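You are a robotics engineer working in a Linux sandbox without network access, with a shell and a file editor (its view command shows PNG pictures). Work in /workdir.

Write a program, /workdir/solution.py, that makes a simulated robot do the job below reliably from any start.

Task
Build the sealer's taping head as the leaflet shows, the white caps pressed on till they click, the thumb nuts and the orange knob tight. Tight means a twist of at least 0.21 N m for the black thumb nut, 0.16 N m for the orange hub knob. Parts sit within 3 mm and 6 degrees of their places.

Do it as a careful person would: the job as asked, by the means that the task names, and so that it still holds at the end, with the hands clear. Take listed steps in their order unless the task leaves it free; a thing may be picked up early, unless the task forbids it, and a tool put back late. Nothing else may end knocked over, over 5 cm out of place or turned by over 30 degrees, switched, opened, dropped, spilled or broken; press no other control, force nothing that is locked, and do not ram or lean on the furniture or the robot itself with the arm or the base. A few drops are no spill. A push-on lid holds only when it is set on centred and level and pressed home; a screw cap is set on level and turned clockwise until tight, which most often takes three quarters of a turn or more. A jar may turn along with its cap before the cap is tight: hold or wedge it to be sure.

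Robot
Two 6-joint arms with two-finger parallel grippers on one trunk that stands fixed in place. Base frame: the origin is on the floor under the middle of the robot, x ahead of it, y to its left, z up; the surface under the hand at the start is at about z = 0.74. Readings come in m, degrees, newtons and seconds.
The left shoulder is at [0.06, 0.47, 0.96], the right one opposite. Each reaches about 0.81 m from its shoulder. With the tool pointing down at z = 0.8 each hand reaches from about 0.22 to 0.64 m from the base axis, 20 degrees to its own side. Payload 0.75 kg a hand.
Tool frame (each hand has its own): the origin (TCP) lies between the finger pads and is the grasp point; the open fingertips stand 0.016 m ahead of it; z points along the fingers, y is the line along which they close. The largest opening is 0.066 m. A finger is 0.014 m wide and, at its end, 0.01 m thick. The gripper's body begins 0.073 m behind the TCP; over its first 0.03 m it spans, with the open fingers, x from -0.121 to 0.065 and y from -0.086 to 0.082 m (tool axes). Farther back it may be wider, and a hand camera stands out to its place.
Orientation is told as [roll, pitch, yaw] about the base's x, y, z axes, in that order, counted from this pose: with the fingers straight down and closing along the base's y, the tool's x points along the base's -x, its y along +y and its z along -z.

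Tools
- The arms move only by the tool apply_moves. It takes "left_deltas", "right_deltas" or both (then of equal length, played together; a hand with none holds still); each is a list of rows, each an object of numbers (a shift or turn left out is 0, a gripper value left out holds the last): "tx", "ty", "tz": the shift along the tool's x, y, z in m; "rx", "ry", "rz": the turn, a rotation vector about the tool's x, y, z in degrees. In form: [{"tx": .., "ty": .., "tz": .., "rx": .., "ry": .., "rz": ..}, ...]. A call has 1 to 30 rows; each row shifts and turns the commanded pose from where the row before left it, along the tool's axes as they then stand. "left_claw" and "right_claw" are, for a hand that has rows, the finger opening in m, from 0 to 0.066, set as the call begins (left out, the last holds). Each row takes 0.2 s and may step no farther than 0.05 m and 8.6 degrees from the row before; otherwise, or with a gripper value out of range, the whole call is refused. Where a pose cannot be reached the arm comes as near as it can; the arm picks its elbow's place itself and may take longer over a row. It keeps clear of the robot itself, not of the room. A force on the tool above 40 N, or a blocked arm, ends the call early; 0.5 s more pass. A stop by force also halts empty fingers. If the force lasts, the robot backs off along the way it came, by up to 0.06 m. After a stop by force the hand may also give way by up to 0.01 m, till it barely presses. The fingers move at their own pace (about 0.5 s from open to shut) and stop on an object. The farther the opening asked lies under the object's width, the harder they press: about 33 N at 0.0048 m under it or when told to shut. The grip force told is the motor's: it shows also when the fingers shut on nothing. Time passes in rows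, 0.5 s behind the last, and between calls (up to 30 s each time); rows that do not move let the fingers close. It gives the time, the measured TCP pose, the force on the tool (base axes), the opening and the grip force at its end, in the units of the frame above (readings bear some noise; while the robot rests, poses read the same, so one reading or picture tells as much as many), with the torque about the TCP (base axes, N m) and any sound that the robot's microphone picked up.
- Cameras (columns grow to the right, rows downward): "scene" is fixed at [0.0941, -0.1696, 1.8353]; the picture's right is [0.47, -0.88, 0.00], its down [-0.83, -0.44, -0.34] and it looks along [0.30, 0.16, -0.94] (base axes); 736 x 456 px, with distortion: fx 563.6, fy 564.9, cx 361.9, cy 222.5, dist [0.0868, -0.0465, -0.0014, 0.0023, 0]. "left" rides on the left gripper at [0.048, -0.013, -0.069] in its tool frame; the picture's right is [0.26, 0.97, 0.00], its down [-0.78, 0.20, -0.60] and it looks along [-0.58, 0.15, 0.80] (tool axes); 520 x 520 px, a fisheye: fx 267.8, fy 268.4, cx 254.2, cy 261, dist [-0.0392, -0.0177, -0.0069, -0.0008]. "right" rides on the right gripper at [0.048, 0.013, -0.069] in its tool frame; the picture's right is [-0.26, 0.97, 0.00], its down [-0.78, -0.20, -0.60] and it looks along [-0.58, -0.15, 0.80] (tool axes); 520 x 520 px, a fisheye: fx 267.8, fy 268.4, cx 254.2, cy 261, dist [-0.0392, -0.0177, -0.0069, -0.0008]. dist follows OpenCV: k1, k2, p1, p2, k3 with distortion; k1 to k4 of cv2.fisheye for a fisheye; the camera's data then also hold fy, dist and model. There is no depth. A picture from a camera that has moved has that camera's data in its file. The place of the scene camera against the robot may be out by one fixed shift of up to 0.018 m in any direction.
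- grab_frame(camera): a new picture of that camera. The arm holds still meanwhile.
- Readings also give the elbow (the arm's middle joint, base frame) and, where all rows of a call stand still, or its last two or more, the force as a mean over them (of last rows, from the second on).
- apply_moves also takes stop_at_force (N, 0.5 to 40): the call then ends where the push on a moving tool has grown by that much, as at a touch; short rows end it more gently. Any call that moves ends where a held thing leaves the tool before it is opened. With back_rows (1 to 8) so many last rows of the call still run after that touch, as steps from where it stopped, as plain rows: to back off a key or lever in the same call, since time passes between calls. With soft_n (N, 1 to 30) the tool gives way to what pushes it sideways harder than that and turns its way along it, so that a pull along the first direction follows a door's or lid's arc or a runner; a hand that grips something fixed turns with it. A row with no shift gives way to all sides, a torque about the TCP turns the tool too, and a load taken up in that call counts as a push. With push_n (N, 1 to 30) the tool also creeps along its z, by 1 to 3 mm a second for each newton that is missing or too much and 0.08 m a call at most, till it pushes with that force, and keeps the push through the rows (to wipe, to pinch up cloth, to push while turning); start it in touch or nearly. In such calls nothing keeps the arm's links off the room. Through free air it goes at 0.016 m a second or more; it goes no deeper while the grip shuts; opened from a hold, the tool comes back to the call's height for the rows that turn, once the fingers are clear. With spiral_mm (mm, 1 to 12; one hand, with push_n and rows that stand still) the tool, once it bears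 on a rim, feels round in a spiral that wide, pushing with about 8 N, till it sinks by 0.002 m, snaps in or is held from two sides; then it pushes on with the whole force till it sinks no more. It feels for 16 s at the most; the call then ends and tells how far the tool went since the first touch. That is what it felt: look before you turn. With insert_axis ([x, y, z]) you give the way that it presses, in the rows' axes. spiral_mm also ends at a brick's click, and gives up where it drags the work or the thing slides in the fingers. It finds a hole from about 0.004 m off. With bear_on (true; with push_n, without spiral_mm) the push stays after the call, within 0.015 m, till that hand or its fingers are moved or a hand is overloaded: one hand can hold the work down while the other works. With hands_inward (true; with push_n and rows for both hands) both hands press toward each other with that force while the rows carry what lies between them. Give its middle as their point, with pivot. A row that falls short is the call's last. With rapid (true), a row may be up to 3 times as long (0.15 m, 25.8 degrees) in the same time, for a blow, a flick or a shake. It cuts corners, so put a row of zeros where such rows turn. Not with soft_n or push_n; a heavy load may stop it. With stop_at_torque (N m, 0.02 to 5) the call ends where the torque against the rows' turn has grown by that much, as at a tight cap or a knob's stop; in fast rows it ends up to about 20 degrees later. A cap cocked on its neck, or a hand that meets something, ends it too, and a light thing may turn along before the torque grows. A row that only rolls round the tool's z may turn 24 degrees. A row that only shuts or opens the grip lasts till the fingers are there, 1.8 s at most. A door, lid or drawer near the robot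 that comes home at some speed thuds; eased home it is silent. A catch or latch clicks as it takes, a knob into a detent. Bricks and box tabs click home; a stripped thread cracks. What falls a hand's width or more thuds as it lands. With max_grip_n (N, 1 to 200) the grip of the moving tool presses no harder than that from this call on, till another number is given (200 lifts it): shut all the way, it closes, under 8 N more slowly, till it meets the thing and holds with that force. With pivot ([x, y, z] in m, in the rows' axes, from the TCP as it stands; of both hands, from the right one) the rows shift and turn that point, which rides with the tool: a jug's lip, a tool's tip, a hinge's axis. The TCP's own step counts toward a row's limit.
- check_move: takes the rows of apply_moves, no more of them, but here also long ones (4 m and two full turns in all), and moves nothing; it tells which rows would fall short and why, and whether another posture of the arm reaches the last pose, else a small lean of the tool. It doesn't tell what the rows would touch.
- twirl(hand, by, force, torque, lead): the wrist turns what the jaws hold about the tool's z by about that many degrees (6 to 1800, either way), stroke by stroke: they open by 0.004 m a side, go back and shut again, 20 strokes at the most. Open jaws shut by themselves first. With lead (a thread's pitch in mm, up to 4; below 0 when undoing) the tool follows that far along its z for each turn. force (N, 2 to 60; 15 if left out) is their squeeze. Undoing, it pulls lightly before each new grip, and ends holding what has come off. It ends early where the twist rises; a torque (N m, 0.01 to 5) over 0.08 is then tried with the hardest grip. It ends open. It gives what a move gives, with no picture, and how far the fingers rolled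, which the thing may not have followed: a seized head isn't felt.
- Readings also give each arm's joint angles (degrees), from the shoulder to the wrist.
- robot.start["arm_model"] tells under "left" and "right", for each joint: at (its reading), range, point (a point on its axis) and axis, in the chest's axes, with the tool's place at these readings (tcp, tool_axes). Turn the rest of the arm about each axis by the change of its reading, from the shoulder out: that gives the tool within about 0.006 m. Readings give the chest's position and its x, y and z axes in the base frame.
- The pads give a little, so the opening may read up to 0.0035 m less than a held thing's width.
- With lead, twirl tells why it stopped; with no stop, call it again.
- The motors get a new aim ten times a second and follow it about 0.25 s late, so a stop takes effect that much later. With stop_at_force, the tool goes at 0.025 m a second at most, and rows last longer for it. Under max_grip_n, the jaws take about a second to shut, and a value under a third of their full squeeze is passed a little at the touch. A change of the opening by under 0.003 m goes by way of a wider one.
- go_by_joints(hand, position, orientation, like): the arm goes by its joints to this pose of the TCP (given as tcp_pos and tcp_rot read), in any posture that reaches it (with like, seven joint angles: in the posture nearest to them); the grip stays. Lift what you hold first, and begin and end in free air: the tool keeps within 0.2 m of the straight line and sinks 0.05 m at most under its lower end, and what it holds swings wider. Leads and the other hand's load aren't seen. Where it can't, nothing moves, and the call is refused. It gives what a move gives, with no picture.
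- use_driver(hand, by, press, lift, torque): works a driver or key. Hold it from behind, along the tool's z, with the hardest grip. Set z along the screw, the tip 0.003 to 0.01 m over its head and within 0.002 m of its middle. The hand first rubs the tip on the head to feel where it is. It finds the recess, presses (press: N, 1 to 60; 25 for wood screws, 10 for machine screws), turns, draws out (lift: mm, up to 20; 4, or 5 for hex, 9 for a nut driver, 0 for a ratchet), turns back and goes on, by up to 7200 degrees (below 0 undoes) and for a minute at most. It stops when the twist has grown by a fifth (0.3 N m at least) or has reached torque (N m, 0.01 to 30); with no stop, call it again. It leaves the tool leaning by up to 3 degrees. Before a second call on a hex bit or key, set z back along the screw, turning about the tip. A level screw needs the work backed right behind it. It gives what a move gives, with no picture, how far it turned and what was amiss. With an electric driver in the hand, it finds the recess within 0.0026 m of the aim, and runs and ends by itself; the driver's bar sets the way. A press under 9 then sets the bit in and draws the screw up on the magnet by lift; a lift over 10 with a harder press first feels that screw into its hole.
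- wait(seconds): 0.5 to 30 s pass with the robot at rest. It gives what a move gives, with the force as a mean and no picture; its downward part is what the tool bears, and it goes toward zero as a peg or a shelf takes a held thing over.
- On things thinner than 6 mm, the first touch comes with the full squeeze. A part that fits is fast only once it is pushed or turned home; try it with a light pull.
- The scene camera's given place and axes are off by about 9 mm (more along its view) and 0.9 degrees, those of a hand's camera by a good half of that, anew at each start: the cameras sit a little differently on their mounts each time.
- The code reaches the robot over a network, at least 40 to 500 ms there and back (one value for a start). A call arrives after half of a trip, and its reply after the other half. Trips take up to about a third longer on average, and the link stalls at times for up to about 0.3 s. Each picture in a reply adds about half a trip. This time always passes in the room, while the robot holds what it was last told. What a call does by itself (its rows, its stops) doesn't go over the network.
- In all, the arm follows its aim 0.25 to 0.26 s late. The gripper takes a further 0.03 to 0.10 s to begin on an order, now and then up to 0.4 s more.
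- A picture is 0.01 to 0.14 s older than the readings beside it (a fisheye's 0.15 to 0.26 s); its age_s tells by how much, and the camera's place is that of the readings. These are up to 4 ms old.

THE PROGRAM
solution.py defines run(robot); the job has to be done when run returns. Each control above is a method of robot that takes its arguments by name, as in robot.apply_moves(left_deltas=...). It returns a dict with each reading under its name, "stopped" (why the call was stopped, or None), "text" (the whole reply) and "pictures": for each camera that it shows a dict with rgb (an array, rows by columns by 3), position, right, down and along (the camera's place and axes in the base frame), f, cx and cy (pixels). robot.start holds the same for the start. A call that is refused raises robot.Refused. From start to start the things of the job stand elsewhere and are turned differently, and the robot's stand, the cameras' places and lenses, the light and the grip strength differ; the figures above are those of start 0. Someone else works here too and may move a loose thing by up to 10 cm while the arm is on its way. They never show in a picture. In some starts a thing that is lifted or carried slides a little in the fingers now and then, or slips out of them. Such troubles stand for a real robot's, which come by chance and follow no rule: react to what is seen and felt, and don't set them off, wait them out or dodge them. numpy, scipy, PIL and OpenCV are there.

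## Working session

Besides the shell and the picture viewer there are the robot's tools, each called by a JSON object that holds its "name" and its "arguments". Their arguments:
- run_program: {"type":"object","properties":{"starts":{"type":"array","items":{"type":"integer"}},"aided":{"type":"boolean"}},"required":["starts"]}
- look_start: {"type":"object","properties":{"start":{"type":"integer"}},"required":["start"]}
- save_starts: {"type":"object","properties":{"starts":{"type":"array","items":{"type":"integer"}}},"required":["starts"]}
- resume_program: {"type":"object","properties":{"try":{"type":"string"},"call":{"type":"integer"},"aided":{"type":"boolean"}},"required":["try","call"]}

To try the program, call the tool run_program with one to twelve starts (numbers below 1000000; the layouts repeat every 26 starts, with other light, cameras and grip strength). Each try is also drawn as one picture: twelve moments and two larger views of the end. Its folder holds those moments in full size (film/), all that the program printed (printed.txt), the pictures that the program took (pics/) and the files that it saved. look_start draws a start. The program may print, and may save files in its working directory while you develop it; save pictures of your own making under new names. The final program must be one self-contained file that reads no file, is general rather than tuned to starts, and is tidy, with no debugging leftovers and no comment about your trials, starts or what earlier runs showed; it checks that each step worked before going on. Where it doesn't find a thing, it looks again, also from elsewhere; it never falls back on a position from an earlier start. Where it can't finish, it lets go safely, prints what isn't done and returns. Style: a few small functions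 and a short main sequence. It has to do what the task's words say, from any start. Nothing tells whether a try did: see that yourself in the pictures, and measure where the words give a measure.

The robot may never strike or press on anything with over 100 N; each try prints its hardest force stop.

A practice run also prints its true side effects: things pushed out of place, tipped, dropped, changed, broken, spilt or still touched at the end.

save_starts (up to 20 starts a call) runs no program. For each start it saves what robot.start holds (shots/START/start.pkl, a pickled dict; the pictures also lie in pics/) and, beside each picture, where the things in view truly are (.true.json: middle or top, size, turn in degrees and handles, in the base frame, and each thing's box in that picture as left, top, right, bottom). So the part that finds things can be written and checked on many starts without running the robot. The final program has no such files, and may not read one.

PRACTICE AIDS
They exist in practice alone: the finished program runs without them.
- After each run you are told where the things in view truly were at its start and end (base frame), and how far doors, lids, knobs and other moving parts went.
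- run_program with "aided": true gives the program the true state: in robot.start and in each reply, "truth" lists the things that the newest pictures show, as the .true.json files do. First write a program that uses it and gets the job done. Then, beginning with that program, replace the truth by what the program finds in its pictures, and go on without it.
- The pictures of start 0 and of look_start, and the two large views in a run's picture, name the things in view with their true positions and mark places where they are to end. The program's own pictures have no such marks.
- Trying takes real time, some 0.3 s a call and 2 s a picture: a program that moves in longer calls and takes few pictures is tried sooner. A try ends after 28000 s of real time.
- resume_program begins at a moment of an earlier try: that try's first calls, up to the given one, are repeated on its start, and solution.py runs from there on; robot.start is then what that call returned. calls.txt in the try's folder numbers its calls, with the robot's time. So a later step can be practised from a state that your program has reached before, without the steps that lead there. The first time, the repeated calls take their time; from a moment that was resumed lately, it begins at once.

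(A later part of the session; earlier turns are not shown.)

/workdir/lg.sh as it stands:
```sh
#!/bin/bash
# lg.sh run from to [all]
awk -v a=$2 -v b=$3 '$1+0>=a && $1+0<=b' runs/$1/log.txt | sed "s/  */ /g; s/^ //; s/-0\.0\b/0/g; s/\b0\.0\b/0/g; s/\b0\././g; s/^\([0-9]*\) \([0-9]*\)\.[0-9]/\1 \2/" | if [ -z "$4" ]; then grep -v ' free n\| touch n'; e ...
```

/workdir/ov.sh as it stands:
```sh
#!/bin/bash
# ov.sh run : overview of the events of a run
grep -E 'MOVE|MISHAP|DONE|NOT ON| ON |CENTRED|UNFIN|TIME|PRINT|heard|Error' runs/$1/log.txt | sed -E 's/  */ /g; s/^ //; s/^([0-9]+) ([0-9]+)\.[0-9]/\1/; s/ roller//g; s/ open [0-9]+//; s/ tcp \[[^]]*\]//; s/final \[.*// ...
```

{"name": "run_program", "arguments": {"starts": [52,55,57,58,59,61,64,66,69,72,74,76]}}

```text
start 52: the program ran to its end; ended at 1664 s after 666 calls; force stops 0; side effects: none; picture: runs/017_start52/film.png
truly, at the start (base frame, m): black swing arm middle [0.431, 0.262, 0.773], turned -6.0 degrees; red rubber roller middle [0.364, -0.282, 0.775], turned -178.0 degrees; blue swing arm middle [0.608, 0.241, 0.773], turned -1.0 degrees; black rubber roller middle [0.463, -0.461, 0.765], turned 17.0 degrees; link bar middle [0.476, 0.342, 0.76], turned -4.0 degrees; white guide roller middle [0.419, -0.364, 0.777], turned 73.0 degrees; knurled brass roller middle [0.734, -0.269, 0.767], turned -71.0 degrees; white guide roller middle [0.463, -0.315, 0.777], turned 57.0 degrees; spacer tube middle [0.364, -0.15, 0.77], turned 67.0 degrees; spacer tube middle [0.346, -0.101, 0.77], turned -9.0 degrees; spacer tube middle [0.495, -0.258, 0.78], turned -76.0 degrees; yellow cover plate middle [0.521, 0.487, 0.773], turned 11.0 degrees; tape hub middle [0.603, -0.056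, 0.773], turned -168.0 degrees; small tape roll middle [0.56, 0.132, 0.764], turned 76.0 degrees; axle cap middle [0.604, 0.026, 0.747], turned -153.0 degrees; axle cap middle [0.657, -0.151, 0.747], turned 122.0 degrees
truly, at the end (base frame, m): black swing arm middle [0.392, 0.139, 0.789], turned -155.0 degrees; red rubber roller middle [0.338, 0.114, 0.787], turned 91.0 degrees; blue swing arm middle [0.379, -0.028, 0.789], turned 149.0 degrees; black rubber roller middle [0.342, -0.006, 0.786], turned 167.0 degrees; link bar middle [0.414, 0.066, 0.775], turned -107.0 degrees; white guide roller middle [0.419, -0.364, 0.777], turned 73.0 degrees; knurled brass roller middle [0.734, -0.269, 0.767], turned -71.0 degrees; white guide roller middle [0.463, -0.315, 0.777], turned 57.0 degrees; spacer tube middle [0.308, -0.127, 0.77], turned 127.0 degrees; spacer tube middle [0.31, 0.049, 0.77], turned -8.0 degrees; spacer tube middle [0.309, 0.188, 0.77], turned 155.0 degrees; yellow cover plate middle [0.521, 0.487, 0.773], turned 11.0 degrees; tape hub middle [0.62, -0.097, 0.773], turned -180.0 degrees; small tape roll middle [0.59, 0.177, 0.764], turned 73.0 degrees; axle cap middle [0.604, 0.026, 0.747], turned -153.0 degrees; axle cap middle [0.339, 0.114, 0.821], turned 117.0 degrees
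Not finished: the cap could not be fitted: it took too many moves. Not fitted: cap, white roller, brass roller, white roller, tube, tube, tube, cover, nut, nut, nut, hub, roll, knob.

start 55: the program ran to its end; ended at 1028 s after 367 calls; force stops 5, the hardest at 40 N; side effects: none; picture: runs/017_start55/film.png
truly, at the start (base frame, m): black swing arm middle [0.409, 0.138, 0.773], turned 175.0 degrees; red rubber roller middle [0.389, -0.19, 0.765], turned -7.0 degrees; blue swing arm middle [0.557, 0.161, 0.773], turned 7.0 degrees; black rubber roller middle [0.617, -0.618, 0.765], turned -16.0 degrees; link bar middle [0.502, 0.238, 0.76], turned -14.0 degrees; white guide roller middle [0.628, -0.399, 0.777], turned -178.0 degrees; knurled brass roller middle [0.534, -0.618, 0.767], turned -147.0 degrees; white guide roller middle [0.686, -0.572, 0.767], turned 7.0 degrees; spacer tube middle [0.405, -0.445, 0.78], turned -106.0 degrees; spacer tube middle [0.422, -0.4, 0.78], turned 133.0 degrees; spacer tube middle [0.563, -0.311, 0.77], turned -179.0 degrees; yellow cover plate middle [0.608, 0.337, 0.772], turned 175.0 degrees; tape hub middle [0.618, -0.222, 0.773], turned 128.0 degrees; small tape roll middle [0.607, 0.043, 0.764], turned 103.0 degrees; axle cap middle [0.468, -0.591, 0.747], turned -4.0 degrees; axle cap middle [0.71, -0.278, 0.747], turned 56.0 degrees
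truly, at the end (base frame, m): black swing arm middle [0.442, -0.014, 0.789], turned -149.0 degrees; red rubber roller middle [0.373, 0.026, 0.765], turned 173.0 degrees; blue swing arm middle [0.431, -0.177, 0.789], turned 147.0 degrees; black rubber roller middle [0.617, -0.618, 0.765], turned -16.0 degrees; link bar middle [0.502, 0.238, 0.76], turned -14.0 degrees; white guide roller middle [0.628, -0.399, 0.777], turned -178.0 degrees; knurled brass roller middle [0.534, -0.618, 0.767], turned -147.0 degrees; white guide roller middle [0.686, -0.572, 0.767], turned 7.0 degrees; spacer tube middle [0.405, -0.445, 0.78], turned -106.0 degrees; spacer tube middle [0.422, -0.4, 0.78], turned 133.0 degrees; spacer tube middle [0.563, -0.311, 0.77], turned -179.0 degrees; yellow cover plate middle [0.775, 0.349, 0.757], turned 116.0 degrees; tape hub middle [0.608, 0.106, 0.773], turned 90.0 degrees; small tape roll middle [0.465, 0.155, 0.764], turned 105.0 degrees; axle cap middle [0.468, -0.591, 0.747], turned -4.0 degrees; axle cap middle [0.71, -0.278, 0.747], turned 56.0 degrees
Not finished: the link could not be fitted: stopped in row 7 (left hand): the arm was blocked; the commanded pose is now the measured one. Not fitted: link, red roller, black roller, cap, cap, white roller, brass roller, white roller, tube, tube, tube, cover, nut, nut, nut, hub, roll, knob.

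start 57: the program ran to its end; ended at 3464 s after 1277 calls; force stops 0; side effects: none; picture: runs/017_start57/film.png
truly, at the start (base frame, m): black swing arm middle [0.438, 0.219, 0.773], turned 175.0 degrees; red rubber roller middle [0.465, -0.472, 0.775], turned -47.0 degrees; blue swing arm middle [0.312, 0.21, 0.773], turned -76.0 degrees; black rubber roller middle [0.377, -0.558, 0.765], turned 174.0 degrees; link bar middle [0.499, 0.294, 0.76], turned 16.0 degrees; white guide roller middle [0.324, -0.169, 0.767], turned -156.0 degrees; knurled brass roller middle [0.698, -0.347, 0.767], turned 68.0 degrees; white guide roller middle [0.625, -0.431, 0.777], turned -26.0 degrees; spacer tube middle [0.398, -0.458, 0.78], turned -7.0 degrees; spacer tube middle [0.318, -0.417, 0.78], turned 49.0 degrees; spacer tube middle [0.515, -0.567, 0.77], turned -69.0 degrees; yellow cover plate middle [0.494, 0.42, 0.773], turned 12.0 degrees; tape hub middle [0.54, -0.188, 0.773], turned -121.0 degrees; small tape roll middle [0.595, 0.076, 0.764], turned -58.0 degrees; axle cap middle [0.313, 0.013, 0.747], turned 102.0 degrees; axle cap middle [0.367, -0.247, 0.747], turned 131.0 degrees
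truly, at the end (base frame, m): black swing arm middle [0.393, 0.036, 0.789], turned -147.0 degrees; red rubber roller middle [0.345, 0.003, 0.787], turned -101.0 degrees; blue swing arm middle [0.379, -0.128, 0.789], turned 148.0 degrees; black rubber roller middle [0.342, -0.106, 0.786], turned -72.0 degrees; link bar middle [0.413, -0.032, 0.775], turned -106.0 degrees; spacer tube middle [0.467, -0.184, 0.786], turned -71.0 degrees; spacer tube middle [0.391, -0.039, 0.786], turned 141.0 degrees; yellow cover plate middle [0.429, -0.051, 0.833], turned -90.0 degrees; tape hub middle [0.564, -0.079, 0.789], turned -178.0 degrees; small tape roll middle [0.563, -0.079, 0.784], turned -17.0 degrees; axle cap middle [0.344, 0.004, 0.821], turned -16.0 degrees; axle cap middle [0.342, -0.106, 0.82], turned -169.0 degrees; black thumb nut middle [0.391, -0.038, 0.828], turned -119.0 degrees; black thumb nut middle [0.468, 0.084, 0.828], turned 0.0 degrees; black thumb nut middle [0.468, -0.184, 0.828], turned 59.0 degrees; orange hub knob middle [0.565, -0.08, 0.832], turned 30.0 degrees
The taping head is built, but its swing arms are not in the middle of their travel.

start 58: the program ran to its end; ended at 4611 s after 1752 calls; force stops 1, the hardest at 40 N; side effects: none; picture: runs/017_start58/film.png
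truly, at the start (base frame, m): black swing arm middle [0.496, 0.213, 0.773], turned 9.0 degrees; red rubber roller middle [0.436, -0.319, 0.775], turned 176.0 degrees; blue swing arm middle [0.66, 0.256, 0.773], turned 19.0 degrees; black rubber roller middle [0.44, -0.218, 0.77], turned 47.0 degrees; link bar middle [0.439, 0.337, 0.76], turned -9.0 degrees; white guide roller middle [0.775, -0.345, 0.767], turned -24.0 degrees; knurled brass roller middle [0.381, -0.119, 0.767], turned 83.0 degrees; white guide roller middle [0.448, -0.517, 0.767], turned 175.0 degrees; spacer tube middle [0.487, -0.33, 0.78], turned -9.0 degrees; spacer tube middle [0.489, -0.424, 0.78], turned 174.0 degrees; spacer tube middle [0.787, -0.277, 0.77], turned 89.0 degrees; yellow cover plate middle [0.46, 0.489, 0.773], turned 161.0 degrees; tape hub middle [0.631, -0.1, 0.773], turned 22.0 degrees; small tape roll middle [0.656, 0.127, 0.764], turned 3.0 degrees; axle cap middle [0.382, -0.49, 0.747], turned -60.0 degrees; axle cap middle [0.599, -0.504, 0.747], turned -167.0 degrees
truly, at the end (base frame, m): black swing arm middle [0.443, 0.086, 0.789], turned -148.0 degrees; red rubber roller middle [0.394, 0.055, 0.787], turned 109.0 degrees; blue swing arm middle [0.429, -0.08, 0.789], turned 150.0 degrees; black rubber roller middle [0.39, -0.058, 0.786], turned 16.0 degrees; link bar middle [0.463, 0.018, 0.775], turned 74.0 degrees; spacer tube middle [0.441, 0.012, 0.786], turned 86.0 degrees; yellow cover plate middle [0.48, 0.0, 0.833], turned -90.0 degrees; tape hub middle [0.615, -0.029, 0.789], turned 19.0 degrees; small tape roll middle [0.615, -0.028, 0.784], turned -22.0 degrees; axle cap middle [0.393, 0.055, 0.821], turned 93.0 degrees; axle cap middle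 [0.39, -0.058, 0.82], turned 133.0 degrees; black thumb nut middle [0.441, 0.012, 0.828], turned -34.0 degrees; black thumb nut middle [0.518, 0.134, 0.828], turned -5.0 degrees; orange hub knob middle [0.615, -0.03, 0.832], turned 89.0 degrees; plate rest middle [0.449, 0.406, 0.748], turned -9.0 degrees; peg board middle [0.505, -0.332, 0.754], turned -89.0 degrees
The taping head is built, but its swing arms are not in the middle of their travel.

start 59: the program ran to its end; ended at 3996 s after 1494 calls; force stops 0; side effects: none; picture: runs/017_start59/film.png
truly, at the start (base frame, m): black swing arm middle [0.473, 0.305, 0.773], turned 172.0 degrees; red rubber roller middle [0.335, 0.029, 0.765], turned -86.0 degrees; blue swing arm middle [0.625, 0.375, 0.773], turned -43.0 degrees; black rubber roller middle [0.697, -0.339, 0.765], turned -97.0 degrees; link bar middle [0.437, 0.391, 0.76], turned -4.0 degrees; white guide roller middle [0.55, -0.19, 0.777], turned 7.0 degrees; knurled brass roller middle [0.486, -0.474, 0.767], turned 96.0 degrees; white guide roller middle [0.354, -0.058, 0.767], turned 128.0 degrees; spacer tube middle [0.382, -0.425, 0.77], turned 49.0 degrees; spacer tube middle [0.571, -0.402, 0.77], turned 117.0 degrees; spacer tube middle [0.642, 0.027, 0.77], turned -54.0 degrees; yellow cover plate middle [0.43, 0.583, 0.769], turned 40.0 degrees; tape hub middle [0.581, -0.091, 0.773], turned 167.0 degrees; small tape roll middle [0.583, 0.16, 0.764], turned -11.0 degrees; axle cap middle [0.464, -0.293, 0.757], turned 68.0 degrees; axle cap middle [0.333, -0.121, 0.747], turned -12.0 degrees
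truly, at the end (base frame, m): black swing arm middle [0.393, 0.136, 0.789], turned -147.0 degrees; red rubber roller middle [0.343, 0.104, 0.787], turned 158.0 degrees; blue swing arm middle [0.379, -0.029, 0.789], turned 150.0 degrees; black rubber roller middle [0.341, -0.008, 0.786], turned -111.0 degrees; link bar middle [0.413, 0.068, 0.775], turned -106.0 degrees; white guide roller middle [0.462, -0.008, 0.783], turned 22.0 degrees; spacer tube middle [0.468, -0.085, 0.786], turned -25.0 degrees; yellow cover plate middle [0.431, 0.049, 0.833], turned -90.0 degrees; tape hub middle [0.565, 0.019, 0.789], turned 154.0 degrees; small tape roll middle [0.567, 0.019, 0.784], turned 7.0 degrees; axle cap middle [0.341, -0.008, 0.821], turned 52.0 degrees; axle cap middle [0.343, 0.105, 0.821], turned -86.0 degrees; black thumb nut middle [0.468, -0.084, 0.828], turned -44.0 degrees; black thumb nut middle [0.468, 0.184, 0.828], turned -63.0 degrees; black thumb nut middle [0.391, 0.062, 0.828], turned 12.0 degrees; orange hub knob middle [0.565, 0.02, 0.832], turned 1.0 degrees
The taping head is built, but its swing arms are not in the middle of their travel.

start 61: the program did not end by itself; ended at 151 s after 63 calls; force stops 0; side effects: none; picture: runs/017_start61/film.png
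truly, at the start (base frame, m): black swing arm middle [0.326, 0.116, 0.773], turned -114.0 degrees; red rubber roller middle [0.584, -0.297, 0.775], turned 19.0 degrees; blue swing arm middle [0.525, 0.195, 0.773], turned -7.0 degrees; black rubber roller middle [0.463, -0.578, 0.765], turned 145.0 degrees; link bar middle [0.522, 0.275, 0.76], turned -11.0 degrees; white guide roller middle [0.561, -0.593, 0.767], turned 72.0 degrees; knurled brass roller middle [0.551, -0.524, 0.767], turned -1.0 degrees; white guide roller middle [0.739, -0.452, 0.767], turned 161.0 degrees; spacer tube middle [0.68, -0.316, 0.77], turned -45.0 degrees; spacer tube middle [0.356, -0.341, 0.78], turned -28.0 degrees; spacer tube middle [0.346, -0.251, 0.77], turned 136.0 degrees; yellow cover plate middle [0.599, 0.379, 0.773], turned -21.0 degrees; tape hub middle [0.554, -0.165, 0.773], turned 103.0 degrees; small tape roll middle [0.581, 0.02, 0.764], turned -124.0 degrees; axle cap middle [0.351, -0.534, 0.747], turned 127.0 degrees; axle cap middle [0.323, -0.189, 0.747], turned 63.0 degrees
truly, at the end (base frame, m): black swing arm middle [0.326, 0.116, 0.773], turned -114.0 degrees; red rubber roller middle [0.584, -0.297, 0.775], turned 19.0 degrees; blue swing arm middle [0.525, 0.195, 0.773], turned -7.0 degrees; black rubber roller middle [0.463, -0.578, 0.765], turned 145.0 degrees; link bar middle [0.522, 0.275, 0.76], turned -11.0 degrees; white guide roller middle [0.561, -0.593, 0.767], turned 72.0 degrees; knurled brass roller middle [0.551, -0.524, 0.767], turned -1.0 degrees; white guide roller middle [0.739, -0.452, 0.767], turned 161.0 degrees; spacer tube middle [0.68, -0.316, 0.77], turned -45.0 degrees; spacer tube middle [0.356, -0.341, 0.78], turned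 -28.0 degrees; spacer tube middle [0.346, -0.251, 0.77], turned 136.0 degrees; yellow cover plate middle [0.599, 0.379, 0.773], turned -21.0 degrees; tape hub middle [0.554, -0.165, 0.773], turned 103.0 degrees; small tape roll middle [0.581, 0.02, 0.764], turned -124.0 degrees; axle cap middle [0.351, -0.534, 0.747], turned 127.0 degrees; axle cap middle [0.323, -0.189, 0.747], turned 63.0 degrees

start 64: the program ran to its end; ended at 3916 s after 1384 calls; force stops 0; side effects: none; picture: runs/017_start64/film.png
truly, at the start (base frame, m): black swing arm middle [0.359, 0.294, 0.773], turned 98.0 degrees; red rubber roller middle [0.66, -0.51, 0.765], turned 176.0 degrees; blue swing arm middle [0.482, 0.169, 0.773], turned -16.0 degrees; black rubber roller middle [0.325, -0.54, 0.765], turned -152.0 degrees; link bar middle [0.51, 0.263, 0.76], turned -10.0 degrees; white guide roller middle [0.316, -0.166, 0.767], turned 124.0 degrees; knurled brass roller middle [0.681, -0.4, 0.767], turned 74.0 degrees; white guide roller middle [0.571, -0.235, 0.767], turned -1.0 degrees; spacer tube middle [0.283, -0.349, 0.77], turned -158.0 degrees; spacer tube middle [0.539, -0.046, 0.77], turned -35.0 degrees; spacer tube middle [0.673, -0.125, 0.77], turned 38.0 degrees; yellow cover plate middle [0.59, 0.437, 0.77], turned 134.0 degrees; tape hub middle [0.565, -0.145, 0.773], turned 48.0 degrees; small tape roll middle [0.588, 0.044, 0.764], turned -101.0 degrees; axle cap middle [0.486, -0.342, 0.757], turned 24.0 degrees; axle cap middle [0.376, -0.35, 0.757], turned -81.0 degrees
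truly, at the end (base frame, m): black swing arm middle [0.393, 0.036, 0.789], turned -148.0 degrees; red rubber roller middle [0.344, 0.005, 0.787], turned 164.0 degrees; blue swing arm middle [0.379, -0.128, 0.789], turned 149.0 degrees; black rubber roller middle [0.342, -0.105, 0.786], turned -4.0 degrees; link bar middle [0.414, -0.033, 0.775], turned -106.0 degrees; spacer tube middle [0.469, 0.084, 0.786], turned 144.0 degrees; spacer tube middle [0.467, -0.184, 0.786], turned -141.0 degrees; spacer tube middle [0.345, -0.046, 0.755], turned 86.0 degrees; yellow cover plate middle [0.429, -0.051, 0.833], turned -90.0 degrees; tape hub middle [0.564, -0.08, 0.789], turned 30.0 degrees; small tape roll middle [0.563, -0.079, 0.784], turned -69.0 degrees; axle cap middle [0.341, -0.106, 0.82], turned 127.0 degrees; axle cap middle [0.344, 0.005, 0.821], turned 175.0 degrees; black thumb nut middle [0.391, -0.038, 0.828], turned 9.0 degrees; black thumb nut middle [0.468, -0.184, 0.828], turned 141.0 degrees; black thumb nut middle [0.468, 0.084, 0.828], turned -12.0 degrees
The taping head is built, but its swing arms are not in the middle of their travel.

start 66: the program did not end by itself; ended at 152 s after 63 calls; force stops 0; side effects: none; picture: runs/017_start66/film.png
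truly, at the start (base frame, m): black swing arm middle [0.296, 0.121, 0.773], turned -74.0 degrees; red rubber roller middle [0.733, -0.345, 0.765], turned 112.0 degrees; blue swing arm middle [0.494, 0.216, 0.773], turned 15.0 degrees; black rubber roller middle [0.516, -0.487, 0.765], turned -85.0 degrees; link bar middle [0.55, 0.315, 0.76], turned 0.0 degrees; white guide roller middle [0.626, -0.28, 0.767], turned -176.0 degrees; knurled brass roller middle [0.281, -0.028, 0.767], turned 9.0 degrees; white guide roller middle [0.355, -0.203, 0.767], turned 26.0 degrees; spacer tube middle [0.289, -0.465, 0.77], turned 26.0 degrees; spacer tube middle [0.626, -0.377, 0.747], turned -92.0 degrees; spacer tube middle [0.601, -0.156, 0.77], turned 124.0 degrees; yellow cover plate middle [0.601, 0.474, 0.772], turned -158.0 degrees; tape hub middle [0.505, -0.126, 0.773], turned -105.0 degrees; small tape roll middle [0.541, 0.056, 0.764], turned -93.0 degrees; axle cap middle [0.277, -0.208, 0.747], turned -72.0 degrees; axle cap middle [0.302, -0.109, 0.747], turned -123.0 degrees
truly, at the end (base frame, m): black swing arm middle [0.296, 0.121, 0.773], turned -74.0 degrees; red rubber roller middle [0.733, -0.345, 0.765], turned 112.0 degrees; blue swing arm middle [0.494, 0.216, 0.773], turned 15.0 degrees; black rubber roller middle [0.516, -0.487, 0.765], turned -85.0 degrees; link bar middle [0.55, 0.315, 0.76], turned 0.0 degrees; white guide roller middle [0.626, -0.28, 0.767], turned -176.0 degrees; knurled brass roller middle [0.281, -0.028, 0.767], turned 9.0 degrees; white guide roller middle [0.355, -0.203, 0.767], turned 26.0 degrees; spacer tube middle [0.289, -0.465, 0.77], turned 26.0 degrees; spacer tube middle [0.626, -0.377, 0.747], turned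 -92.0 degrees; spacer tube middle [0.601, -0.156, 0.77], turned 124.0 degrees; yellow cover plate middle [0.601, 0.474, 0.772], turned -158.0 degrees; tape hub middle [0.505, -0.126, 0.773], turned -105.0 degrees; small tape roll middle [0.541, 0.056, 0.764], turned -93.0 degrees; axle cap middle [0.277, -0.208, 0.747], turned -72.0 degrees; axle cap middle [0.302, -0.109, 0.747], turned -123.0 degrees

start 69: the program ran to its end; ended at 2348 s after 889 calls; force stops 1, the hardest at 40 N; side effects: none; picture: runs/017_start69/film.png
truly, at the start (base frame, m): black swing arm middle [0.353, 0.176, 0.773], turned 25.0 degrees; red rubber roller middle [0.544, -0.31, 0.775], turned 94.0 degrees; blue swing arm middle [0.53, 0.147, 0.773], turned -52.0 degrees; black rubber roller middle [0.619, -0.555, 0.765], turned -150.0 degrees; link bar middle [0.533, 0.282, 0.76], turned -19.0 degrees; white guide roller middle [0.528, -0.212, 0.751], turned -108.0 degrees; knurled brass roller middle [0.331, -0.121, 0.767], turned 17.0 degrees; white guide roller middle [0.502, -0.247, 0.751], turned -174.0 degrees; spacer tube middle [0.386, -0.383, 0.78], turned 173.0 degrees; spacer tube middle [0.755, -0.431, 0.77], turned 6.0 degrees; spacer tube middle [0.387, -0.21, 0.782], turned 30.0 degrees; yellow cover plate middle [0.624, 0.425, 0.772], turned -43.0 degrees; tape hub middle [0.599, -0.143, 0.773], turned -92.0 degrees; small tape roll middle [0.579, 0.008, 0.764], turned -101.0 degrees; axle cap middle [0.408, -0.433, 0.757], turned 179.0 degrees; axle cap middle [0.436, -0.554, 0.747], turned -3.0 degrees
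truly, at the end (base frame, m): black swing arm middle [0.393, 0.036, 0.789], turned -147.0 degrees; red rubber roller middle [0.345, 0.003, 0.787], turned -51.0 degrees; blue swing arm middle [0.38, -0.128, 0.789], turned 148.0 degrees; black rubber roller middle [0.343, -0.105, 0.786], turned 0.0 degrees; link bar middle [0.421, -0.034, 0.772], turned -102.0 degrees; white guide roller middle [0.526, -0.125, 0.751], turned 92.0 degrees; knurled brass roller middle [0.457, -0.051, 0.783], turned 166.0 degrees; white guide roller middle [0.467, 0.008, 0.783], turned -83.0 degrees; spacer tube middle [0.309, 0.027, 0.77], turned 158.0 degrees; spacer tube middle [0.755, -0.431, 0.77], turned 6.0 degrees; spacer tube middle [0.308, -0.054, 0.77], turned -101.0 degrees; yellow cover plate middle [0.624, 0.425, 0.772], turned -43.0 degrees; tape hub middle [0.347, 0.192, 0.773], turned -180.0 degrees; small tape roll middle [0.361, 0.332, 0.764], turned -40.0 degrees; axle cap middle [0.344, 0.004, 0.821], turned 52.0 degrees; axle cap middle [0.342, -0.105, 0.82], turned 39.0 degrees
Not finished: the white roller could not be fitted: stopped in row 8 (left hand): the arm was blocked; the commanded pose is now the measured one. Not fitted: white roller, tube, tube, tube, cover, nut, nut, nut, hub, roll, knob.

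start 72: the program did not end by itself; ended at 156 s after 63 calls; force stops 0; side effects: none; picture: runs/017_start72/film.png
truly, at the start (base frame, m): black swing arm middle [0.406, 0.21, 0.773], turned -35.0 degrees; red rubber roller middle [0.271, -0.509, 0.765], turned 99.0 degrees; blue swing arm middle [0.266, 0.04, 0.773], turned 108.0 degrees; black rubber roller middle [0.434, -0.524, 0.765], turned 59.0 degrees; link bar middle [0.431, 0.331, 0.76], turned -6.0 degrees; white guide roller middle [0.297, -0.189, 0.751], turned 113.0 degrees; knurled brass roller middle [0.304, -0.077, 0.767], turned 63.0 degrees; white guide roller middle [0.258, -0.448, 0.767], turned -79.0 degrees; spacer tube middle [0.481, -0.166, 0.77], turned 34.0 degrees; spacer tube middle [0.741, -0.305, 0.77], turned 130.0 degrees; spacer tube middle [0.304, -0.451, 0.77], turned 54.0 degrees; yellow cover plate middle [0.407, 0.467, 0.773], turned -14.0 degrees; tape hub middle [0.57, -0.143, 0.773], turned -77.0 degrees; small tape roll middle [0.54, 0.072, 0.764], turned -11.0 degrees; axle cap middle [0.252, -0.184, 0.747], turned 39.0 degrees; axle cap middle [0.448, -0.214, 0.749], turned -159.0 degrees
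truly, at the end (base frame, m): black swing arm middle [0.406, 0.21, 0.773], turned -35.0 degrees; red rubber roller middle [0.271, -0.509, 0.765], turned 99.0 degrees; blue swing arm middle [0.266, 0.04, 0.773], turned 108.0 degrees; black rubber roller middle [0.434, -0.524, 0.765], turned 59.0 degrees; link bar middle [0.431, 0.331, 0.76], turned -6.0 degrees; white guide roller middle [0.297, -0.189, 0.751], turned 113.0 degrees; knurled brass roller middle [0.304, -0.077, 0.767], turned 63.0 degrees; white guide roller middle [0.258, -0.448, 0.767], turned -79.0 degrees; spacer tube middle [0.481, -0.166, 0.77], turned 34.0 degrees; spacer tube middle [0.741, -0.305, 0.77], turned 130.0 degrees; spacer tube middle [0.304, -0.451, 0.77], turned 54.0 degrees; yellow cover plate middle [0.407, 0.467, 0.773], turned -14.0 degrees; tape hub middle [0.57, -0.143, 0.773], turned -77.0 degrees; small tape roll middle [0.54, 0.072, 0.764], turned -11.0 degrees; axle cap middle [0.252, -0.184, 0.747], turned 39.0 degrees; axle cap middle [0.448, -0.214, 0.749], turned -159.0 degrees

start 74: the program ran to its end; ended at 3959 s after 1476 calls; force stops 0; side effects: none; picture: runs/017_start74/film.png
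truly, at the start (base frame, m): black swing arm middle [0.382, 0.247, 0.773], turned -148.0 degrees; red rubber roller middle [0.743, -0.315, 0.765], turned 18.0 degrees; blue swing arm middle [0.528, 0.284, 0.773], turned 158.0 degrees; black rubber roller middle [0.443, -0.151, 0.77], turned -60.0 degrees; link bar middle [0.384, 0.353, 0.76], turned -2.0 degrees; white guide roller middle [0.344, -0.256, 0.777], turned -15.0 degrees; knurled brass roller middle [0.639, -0.418, 0.754], turned -177.0 degrees; white guide roller middle [0.414, -0.446, 0.767], turned -14.0 degrees; spacer tube middle [0.639, -0.224, 0.78], turned -70.0 degrees; spacer tube middle [0.318, -0.459, 0.77], turned 79.0 degrees; spacer tube middle [0.763, -0.425, 0.77], turned -128.0 degrees; yellow cover plate middle [0.351, 0.539, 0.77], turned 86.0 degrees; tape hub middle [0.564, -0.084, 0.773], turned 83.0 degrees; small tape roll middle [0.578, 0.152, 0.764], turned 160.0 degrees; axle cap middle [0.286, -0.21, 0.747], turned -74.0 degrees; axle cap middle [0.417, -0.211, 0.757], turned -33.0 degrees
truly, at the end (base frame, m): black swing arm middle [0.394, 0.135, 0.789], turned -147.0 degrees; red rubber roller middle [0.344, 0.103, 0.787], turned 34.0 degrees; blue swing arm middle [0.379, -0.029, 0.789], turned 150.0 degrees; black rubber roller middle [0.341, -0.008, 0.786], turned 2.0 degrees; link bar middle [0.413, 0.068, 0.775], turned 74.0 degrees; white guide roller middle [0.463, -0.008, 0.783], turned -28.0 degrees; spacer tube middle [0.468, -0.085, 0.786], turned -114.0 degrees; spacer tube middle [0.346, 0.062, 0.747], turned -125.0 degrees; yellow cover plate middle [0.43, 0.049, 0.833], turned -90.0 degrees; tape hub middle [0.566, 0.02, 0.789], turned 60.0 degrees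; small tape roll middle [0.567, 0.02, 0.784], turned -167.0 degrees; axle cap middle [0.341, -0.008, 0.82], turned 41.0 degrees; axle cap middle [0.345, 0.103, 0.821], turned -105.0 degrees; black thumb nut middle [0.391, 0.062, 0.828], turned -147.0 degrees; black thumb nut middle [0.468, -0.084, 0.828], turned -107.0 degrees; black thumb nut middle [0.468, 0.184, 0.828], turned 112.0 degrees
The taping head is built, but its swing arms are not in the middle of their travel.

start 76: the program ran to its end; ended at 3038 s after 1180 calls; force stops 8, the hardest at 40 N; side effects: th roll is still touched; picture: runs/017_start76/film.png
truly, at the start (base frame, m): black swing arm middle [0.36, 0.062, 0.773], turned 97.0 degrees; red rubber roller middle [0.663, -0.453, 0.771], turned -90.0 degrees; blue swing arm middle [0.529, 0.164, 0.773], turned -16.0 degrees; black rubber roller middle [0.466, -0.507, 0.765], turned 34.0 degrees; link bar middle [0.47, 0.255, 0.76], turned 0.0 degrees; white guide roller middle [0.48, -0.358, 0.777], turned -4.0 degrees; knurled brass roller middle [0.676, -0.332, 0.767], turned 53.0 degrees; white guide roller middle [0.379, -0.53, 0.767], turned 16.0 degrees; spacer tube middle [0.629, -0.392, 0.78], turned -62.0 degrees; spacer tube middle [0.334, -0.226, 0.77], turned -139.0 degrees; spacer tube middle [0.466, -0.293, 0.78], turned -20.0 degrees; yellow cover plate middle [0.441, 0.424, 0.771], turned -152.0 degrees; tape hub middle [0.607, -0.172, 0.773], turned 154.0 degrees; small tape roll middle [0.58, 0.005, 0.764], turned -48.0 degrees; axle cap middle [0.37, -0.225, 0.747], turned 119.0 degrees; axle cap middle [0.606, -0.473, 0.757], turned -172.0 degrees
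truly, at the end (base frame, m): black swing arm middle [0.392, 0.039, 0.789], turned -153.0 degrees; red rubber roller middle [0.34, 0.012, 0.787], turned -107.0 degrees; blue swing arm middle [0.38, -0.128, 0.789], turned 148.0 degrees; black rubber roller middle [0.342, -0.105, 0.786], turned 163.0 degrees; link bar middle [0.414, -0.033, 0.775], turned -107.0 degrees; spacer tube middle [0.468, 0.085, 0.786], turned 118.0 degrees; spacer tube middle [0.468, -0.184, 0.786], turned -79.0 degrees; yellow cover plate middle [0.431, -0.051, 0.833], turned -90.0 degrees; tape hub middle [0.565, -0.081, 0.789], turned 161.0 degrees; small tape roll middle [0.361, 0.192, 0.779], turned -134.0 degrees; axle cap middle [0.342, -0.105, 0.82], turned -106.0 degrees; axle cap middle [0.339, 0.012, 0.821], turned -116.0 degrees; black thumb nut middle [0.468, -0.184, 0.828], turned -103.0 degrees; black thumb nut middle [0.468, 0.084, 0.83], turned 88.0 degrees; black thumb nut middle [0.391, -0.038, 0.828], turned 1.0 degrees; orange hub knob middle [0.492, -0.207, 0.755], turned 127.0 degrees
Not finished: the roll could not be fitted: a place is out of reach. Not fitted: roll, knob.
```

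```bash
cd /workdir; for s in 61 66 72; do tail -3 runs/017_start$s/printed.txt; tail -2 runs/017_start$s/log.txt | cut -c1-200; done; dmesg 2>/dev/null | tail -5; free -m
```

```text
  60  146.4    r free n12 to [330.0 -430.0 960.0] miss [-1.0 3.9 0.3][-0.0 0.1 0.0] F[9.0 2.0 1.6] T[0.00 0.22 -0.03]
  62  150.6    r free n11 to [330.0 -600.0 960.0] miss [4.8 0.0 -2.4][0.1 -0.2 0.0] F[-5.4 4.1 -1.2] T[0.05 0.19 0.03]
  60  147.1    r free n12 to [330.0 -430.0 960.0] miss [-1.6 1.2 -0.9][0.3 0.3 -0.2] F[10.2 0.5 0.6] T[-0.10 0.20 0.03]
  62  151.4    r free n11 to [330.0 -600.0 960.0] miss [-1.5 1.2 -1.3][-0.1 -0.0 -0.0] F[-7.3 3.6 -2.2] T[0.13 0.07 -0.02]
  60  151.1    r free n12 to [330.0 -430.0 960.0] miss [0.7 -1.1 0.8][-0.0 0.4 -0.0] F[10.4 0.7 0.8] T[-0.08 0.22 0.05]
  62  155.5    r free n11 to [330.0 -600.0 960.0] miss [-0.7 -0.0 -0.7][0.2 0.2 -0.2] F[-7.0 4.7 -1.5] T[-0.04 0.10 0.00]
               total        used        free      shared  buff/cache   available
Mem:            3987         405        3538          13         309        3581
Swap:              0           0           0
```

```bash
cd /workdir; for s in 57 59; do echo == $s; W=110 ./ov.sh 017_start$s; done; grep -h "stock\|planned" runs/017_start57/log.txt | cut -c1-60
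```

```text
== 57

63 MOVE black arm(439 219 773 t0L s0.45) l c0 -0>0  | 89 DONE black arm
89 MOVE blue arm(313 210 773 t0L s0.46) l c4 -45>-45  | 119 DONE blue arm | 138 CENTRED 0 0.7
138 MOVE link(500 293 761 t0L s0.49) l c1 15>15  | 169 DONE link
169 MOVE cap(314 13 746 t0L s0.50) l c0 10>10 via [308 82 740]
184 MOVE red(465 -472 775 t0L s0.74) r c0 0>0  | 210 DONE red
210 MOVE black(377 -558 765 t0L s0.76) r c0 0>0  | 235 DONE black
235 MOVE cap(308 81 746 t0L s0.60) l c0 -0>0  | 260 ON cap | 269 heard: snap | 271 DONE cap
271 MOVE cap(367 -248 747 t180L s0.52) r c10 -35>38 via [309 153 755]
288 MOVE cap(311 158 749 t90L s0.48) l c3 -30>60  | 292 MISHAP the cap is not where it was < pick
302 MOVE cap(334 -198 746 t180L s0.51) r c11 -25>48 via [373 183 755] | 305 MISHAP the cap is not where it was < pick
315 MOVE cap(304 155 749 t90L s0.32) l c3 50>-40  | 337 ON cap | 349 heard: snap | 351 DONE cap | 439 NOT CENTRED -5 -0.0
439 MOVE white(324 -170 767 t0L s0.67) r c0 -20>-20  | 471 DONE white
471 MOVE brass(698 -347 766 t0L s0.69) r c0 25>25  | 498 DONE brass
498 MOVE white(625 -432 776 t0L s0.64) r c0 -0>0  | 525 DONE white
525 MOVE tube(318 -417 780 t0L s0.44) r c1 35>35  | 557 DONE tube
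557 MOVE tube(398 -458 780 t0L s0.47) r c0 0>0  | 583 DONE tube
583 MOVE tube(515 -567 770 t0L s0.42) r c0 -0>0  | 612 DONE tube
612 MOVE cover(495 420 774 t0L s0.62) l c0 25>25  | 639 DONE cover
639 MOVE nut(497 -365 758 t0L s0.65) r c1 35>35  | 661 ON nut | 761 DONE nut
761 MOVE nut(703 -495 748 t0L s0.62) r c1 20>20  | 784 ON nut | 861 DONE nut
861 MOVE nut(647 -173 748 t0L s0.66) r c1 -25>-25  | 887 ON nut | 967 DONE nut
967 MOVE hub(540 -189 773 t0L s0.40) r c0 20>20  | 991 DONE hub
991 MOVE roll(596 75 764 t0L s0.50) l c8 50>50  | 1015 DONE roll
1015 MOVE knob(701 -429 750 t0L s0.50) r c0 20>20  | 1048 ON knob | 1165 DONE knob | 1275 NOT CENTRED 0 0.5 | 1275 PRINT The taping head is built, but its swing arms are not in the middle of their travel. 
== 59

63 MOVE black arm(476 304 773 t0L s0.48) l c0 -0>0  | 88 DONE black arm
88 MOVE red(338 29 765 t0L s0.79) l c0 0>0 via [328 48 740]
104 MOVE blue arm(628 375 773 t0L s0.49) l c1 25>25  | 131 DONE blue arm | 135 CENTRED 0 0.2
135 MOVE link(439 390 761 t0L s0.48) l c0 10>10  | 166 DONE link
166 MOVE red(328 48 765 t0L s0.75) l c0 0>0  | 238 MISHAP the red did not go onto its post < put_on
246 MOVE red(328 281 765 t0L s0.78) l c0 0>0  | 323 MISHAP the red did not go onto its post < put_on
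331 MOVE red(464 306 765 t0L s0.75) l c0 -0>0  | 357 DONE red
357 MOVE black(701 -339 766 t0L s0.78) r c0 25>25  | 385 DONE black
385 MOVE cap(337 -121 746 t0L s0.54) r c1 20>20  | 404 ON cap | 416 heard: snap | 418 DONE cap
418 MOVE cap(467 -293 756 t0L s0.61) r c0 -0>0  | 448 heard: snap | 451 DONE cap | 538 NOT CENTRED 0 2.1
538 MOVE white(357 -59 767 t0L s0.75) l c0 -10>-10  | 567 DONE white
567 MOVE brass(489 -474 767 t0L s0.63) r c1 25>25  | 598 DONE brass
598 MOVE white(553 -190 777 t0L s0.73) r c0 15>15  | 622 DONE white
622 MOVE tube(574 -402 771 t0L s0.51) r c2 5>5 via [312 50 740]
639 MOVE tube(312 49 770 t0L s0.55) l c0 0>0  | 666 DONE tube
666 MOVE tube(385 -425 770 t0L s0.47) r c0 -5>-5  | 695 DONE tube
695 MOVE tube(645 27 770 t0L s0.43) l c4 45>45  | 720 DONE tube
720 MOVE cover(432 582 770 t5 s0.58) l c0 1>5  | 749 DONE cover
749 MOVE nut(413 -365 759 t0L s0.58) r c3 5>5 via [318 -84 740]
765 MOVE nut(318 -84 748 t0L s0.34) l c1 -10>-10  | 791 ON nut | 871 DONE nut
871 MOVE nut(385 -486 749 t0L s0.55) r c0 0>0  | 912 ON nut | 1014 DONE nut
1014 MOVE nut(688 -247 748 t0L s0.65) r c1 25>25  | 1036 ON nut | 1129 DONE nut
1129 MOVE hub(584 -91 773 t0L s0.41) r c2 40>40  | 1158 DONE hub
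1158 MOVE roll(586 161 764 t0L s0.52) l c2 30>30  | 1187 DONE roll
1187 MOVE knob(308 -187 755 t35 s0.54) r c4 10>45  | 1218 ON knob | 1400 DONE knob | 1492 NOT CENTRED 0 2.2 | 1492 PRINT The taping head is built, but its swing arms are not in the middle of their travel. 
  63  151.7 stock 29s 24 board(480 -376 754 t0L s0.37) leafl
 235  582.6   planned in 19s
 271  688.7   planned in 17s
 302  796.5 stock 2s 24 cap(334 -198 746 t180L s0.51)
 302  796.5   planned in 18s
 315  858.2 stock 2s 24 cap(304 155 749 t90L s0.32)
```

```bash
cd /workdir; for s in 64 74; do echo == $s; W=110 ./ov.sh 017_start$s | grep -v "^[0-9]* MOVE[^|]*| [0-9]* DONE [a-z ]*$"; done
```

```text
== 64

93 MOVE blue arm(482 168 773 t0L s0.50) l c4 0>0 via [374 168 740]
110 MOVE blue arm(354 204 773 t0L s0.47) r c2 -45>-45  | 162 NOT ON blue arm
162 MOVE blue arm(383 -122 798 t2 s0.48) r c0 2>0  | 189 DONE blue arm | 193 CENTRED -0 0.4
313 MOVE cap(374 -351 756 t0L s0.53) r c0 0>0  | 334 ON cap | 348 heard: snap | 350 DONE cap
350 MOVE cap(484 -343 756 t0L s0.55) r c0 0>0  | 378 ON cap | 386 heard: snap | 388 DONE cap | 493 NOT CENTRED -0 0.8
694 MOVE nut(316 -219 749 t0L s0.53) r c1 35>35  | 719 ON nut | 828 DONE nut
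828 MOVE nut(500 -450 758 t0L s0.65) r c0 0>0  | 835 MISHAP something is in the way of the fingers at the nut < pick
846 MOVE nut(500 -450 758 t0L s0.67) r c0 -0>0  | 884 ON nut | 963 DONE nut
963 MOVE nut(439 -521 748 t0L s0.58) r c0 0>0  | 987 ON nut | 1076 DONE nut
1130 MOVE knob(393 -403 760 t0L s0.48) r c0 20>20  | 1158 ON knob | 1273 DONE knob | 1382 NOT CENTRED -0 0.2 | 1382 PRINT The taping head is built, but its swing arms are not in the middle of their travel. 
== 74

63 MOVE nut(327 95 748 t0L s0.50) l c0 0>0 via [314 48 740]
103 MOVE blue arm(529 284 773 t0L s0.51) l c0 -20>-20  | 174 NOT ON blue arm
174 MOVE blue arm(383 -75 789 t0L s0.47) r c0 10>10  | 197 DONE blue arm | 202 CENTRED 0 0.2
294 MOVE cap(418 -211 756 t0L s0.58) r c1 20>20  | 324 ON cap | 335 heard: snap | 337 DONE cap
337 MOVE cap(287 -210 746 t0L s0.49) r c0 0>0  | 376 ON cap | 387 heard: snap | 389 DONE cap | 485 NOT CENTRED 4 -0.0
572 MOVE tube(640 -224 780 t0L s0.50) r c2 20>20 via [308 -42 740]
711 MOVE nut(315 48 748 t0L s0.27) l c1 20>20  | 717 MISHAP something is in the way of the fingers at the nut < pick
728 MOVE nut(337 -81 748 t0L s0.52) l c1 15>15  | 750 ON nut | 835 DONE nut
835 MOVE nut(331 -159 749 t0L s0.48) r c0 0>0  | 861 ON nut | 968 DONE nut
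968 MOVE nut(315 47 748 t0L s0.53) l c1 20>20  | 975 MISHAP something is in the way of the fingers at the nut < pick
986 MOVE nut(315 47 748 t0L s0.52) r c1 20>20  | 994 MISHAP something is in the way of the fingers at the nut < pick
1006 MOVE nut(315 47 748 t0L s0.53) l c2 -5>-5  | 1026 ON nut | 1150 DONE nut
1196 MOVE knob(471 -302 760 t0L s0.47) r c2 45>45  | 1221 ON knob | 1384 DONE knob | 1474 NOT CENTRED 1 -0.0 | 1474 PRINT The taping head is built, but its swing arms are not in the middle of their travel. 
```

```bash
cd /workdir; grep -n "MOVE tube" runs/017_start64/log.txt runs/017_start74/log.txt | cut -c1-200;  W=170 ./lg.sh 017_start64 650 670 all | sed 's/ T\[[^]]*\]//' | head -50
```

```text
runs/017_start64/log.txt:752: 568 1521.6 MOVE tube(281 -349 770 t0L s0.50) right cost 1.7 open 34 tilt 35>35 tcp [0.5 -1.7 52.1] final [467.6 83.2 756.0]
runs/017_start64/log.txt:793: 598 1590.8 MOVE tube(538 -47 770 t0L s0.57) right cost 0.9 open 34 tilt -20>-20 tcp [-3.8 -1.0 51.0] final [466.8 -184.8 756.0]
runs/017_start64/log.txt:827: 623 1651.3 MOVE tube(671 -126 770 t0L s0.43) right cost 2.6 open 34 tilt -40>-40 tcp [-5.6 -5.6 52.4] final [390.2 -38.6 756.0]
runs/017_start74/log.txt:763: 572 1445.3 MOVE tube(640 -224 780 t0L s0.50) right cost 2.5 open 34 tilt 20>20 tcp [1.6 0.9 42.7] via [308.0 -42.0 740.0]
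runs/017_start74/log.txt:783: 592 1502.2 MOVE tube(309 -39 770 t0L s0.53) left cost 0.0 open 34 tilt -5>-5 tcp [0.0 2.0 41.8] final [469.2 183.9 756.0]
runs/017_start74/log.txt:819: 619 1575.3 MOVE tube(319 -459 770 t0L s0.45) right cost 0.0 open 34 tilt -5>-5 tcp [1.9 0.5 41.8] final [469.0 -84.1 756.0]
runs/017_start74/log.txt:855: 646 1643.1 MOVE tube(763 -426 770 t0L s0.42) right cost 2.5 open 34 tilt -40>-40 tcp [-7.7 -2.1 52.4] final [392.1 62.0 756.0]
650 1714 r touch n3 to [395.4 -43.8 755.0] miss [.9 3.0 13.1][.7 -.5 .3] F[-5.2 -8.4 17.7]
650 1714 lowered [6.0 -2.2 12.1] for 0 F[-5.2 -8.4 17.7]
651 1716 EXAMINE
652 1718 r free n3 to [389.5 -52.5 863.0] miss [-.5 -.3 -1.0][-.2 -.1 .3] F[-.4 -.1 -6.9]
654 1728 r free n34 to [365.9 -70.3 920.0] miss [.7 -.2 2.6][.1 -.3 .6] F[-7.5 -9.2 -3.0]
655 1728 cam v655 moved [-.6 -.1 .2][.01 -.13 -.02] sup .47/660
655 1728 fit tube v655 moved [0 .2 .2][-.8 .2 0] sup .19/123 at [390.0 -38.0 786.0] 
656 1733 r free n9 to [360.7 -192.3 920.0] miss [-1.5 -.6 -.5][.2 .2 0] F[7.2 7.5 -.8]
657 1733 cam v657 moved [-.2 -.3 .2][-.00 .04 .05] sup .44/656
658 1738 r free n10 to [459.3 -129.2 920.0] miss [-.7 .4 .7][.1 -.2 0] F[-9.8 -8.3 -2.1]
659 1738 cam v659 moved [-.5 -.7 0][.11 -.18 .01] sup .52/821
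659 1738 fit tube v659 moved [1.8 -1.6 2.3][1.7 1.1 0] sup .17/103 at [393.5 -39.7 788.1] 
659 1738 DONE tube
659 1738 MOVE cover(590 435 770 t5 s0.61) left cost 2.1 open 40 tilt 19>20 tcp [10.5 -1.8 24.7] final [429.2 -50.7 816.0]
660 1747 r free n24 to [300.0 -560.0 1020.0] miss [-.7 .4 -1.0][-.3 .4 -.3] F[7.8 -1.9 .7]
662 1757 l free n34 to [581.1 430.0 879.6] miss [.5 -3.6 -2.3][-.2 0 -.3] F[-23.1 2.8 -2.6]
663 1757 fit cover v663 moved [.9 -.6 1.3][0 -.3 -.2] sup .76/324 at [590.8 434.5 771.8] 
664 1760 l free n4 to [582.0 429.4 822.9] miss [1.5 -2.6 2.0][-.2 -.1 -.3] F[5.9 -.8 3.8]
665 1760 fit cover v665 moved [-.2 -.1 0][.1 0 0] sup .67/292 at [590.6 434.4 771.8] 
666 1763 l free n1 to [581.8 429.3 824.9] miss [.4 -.7 -2.5][-.2 -.1 .1] F[22.1 -3.2 -2.8]
667 1765 l touch n3 to [582.2 428.8 811.8] miss [-.6 .9 -.8][.2 .6 -.1] F[-14.1 2.0 2.8]
668 1767 l touch n2 to [582.1 428.9 801.3] miss [.9 -.9 1.1][-.3 -.5 .3] F[9.6 -1.5 1.6]
669 1769 l touch n3 to [581.9 429.1 790.8] miss [2.1 -.9 3.9][-.1 -.8 0] F[2.1 -.9 4.2]
670 1771 l touch n3 to [581.8 429.3 780.2] miss [-2.3 .7 -2.8][.1 .5 0] F[-19.6 2.0 2.2]
```

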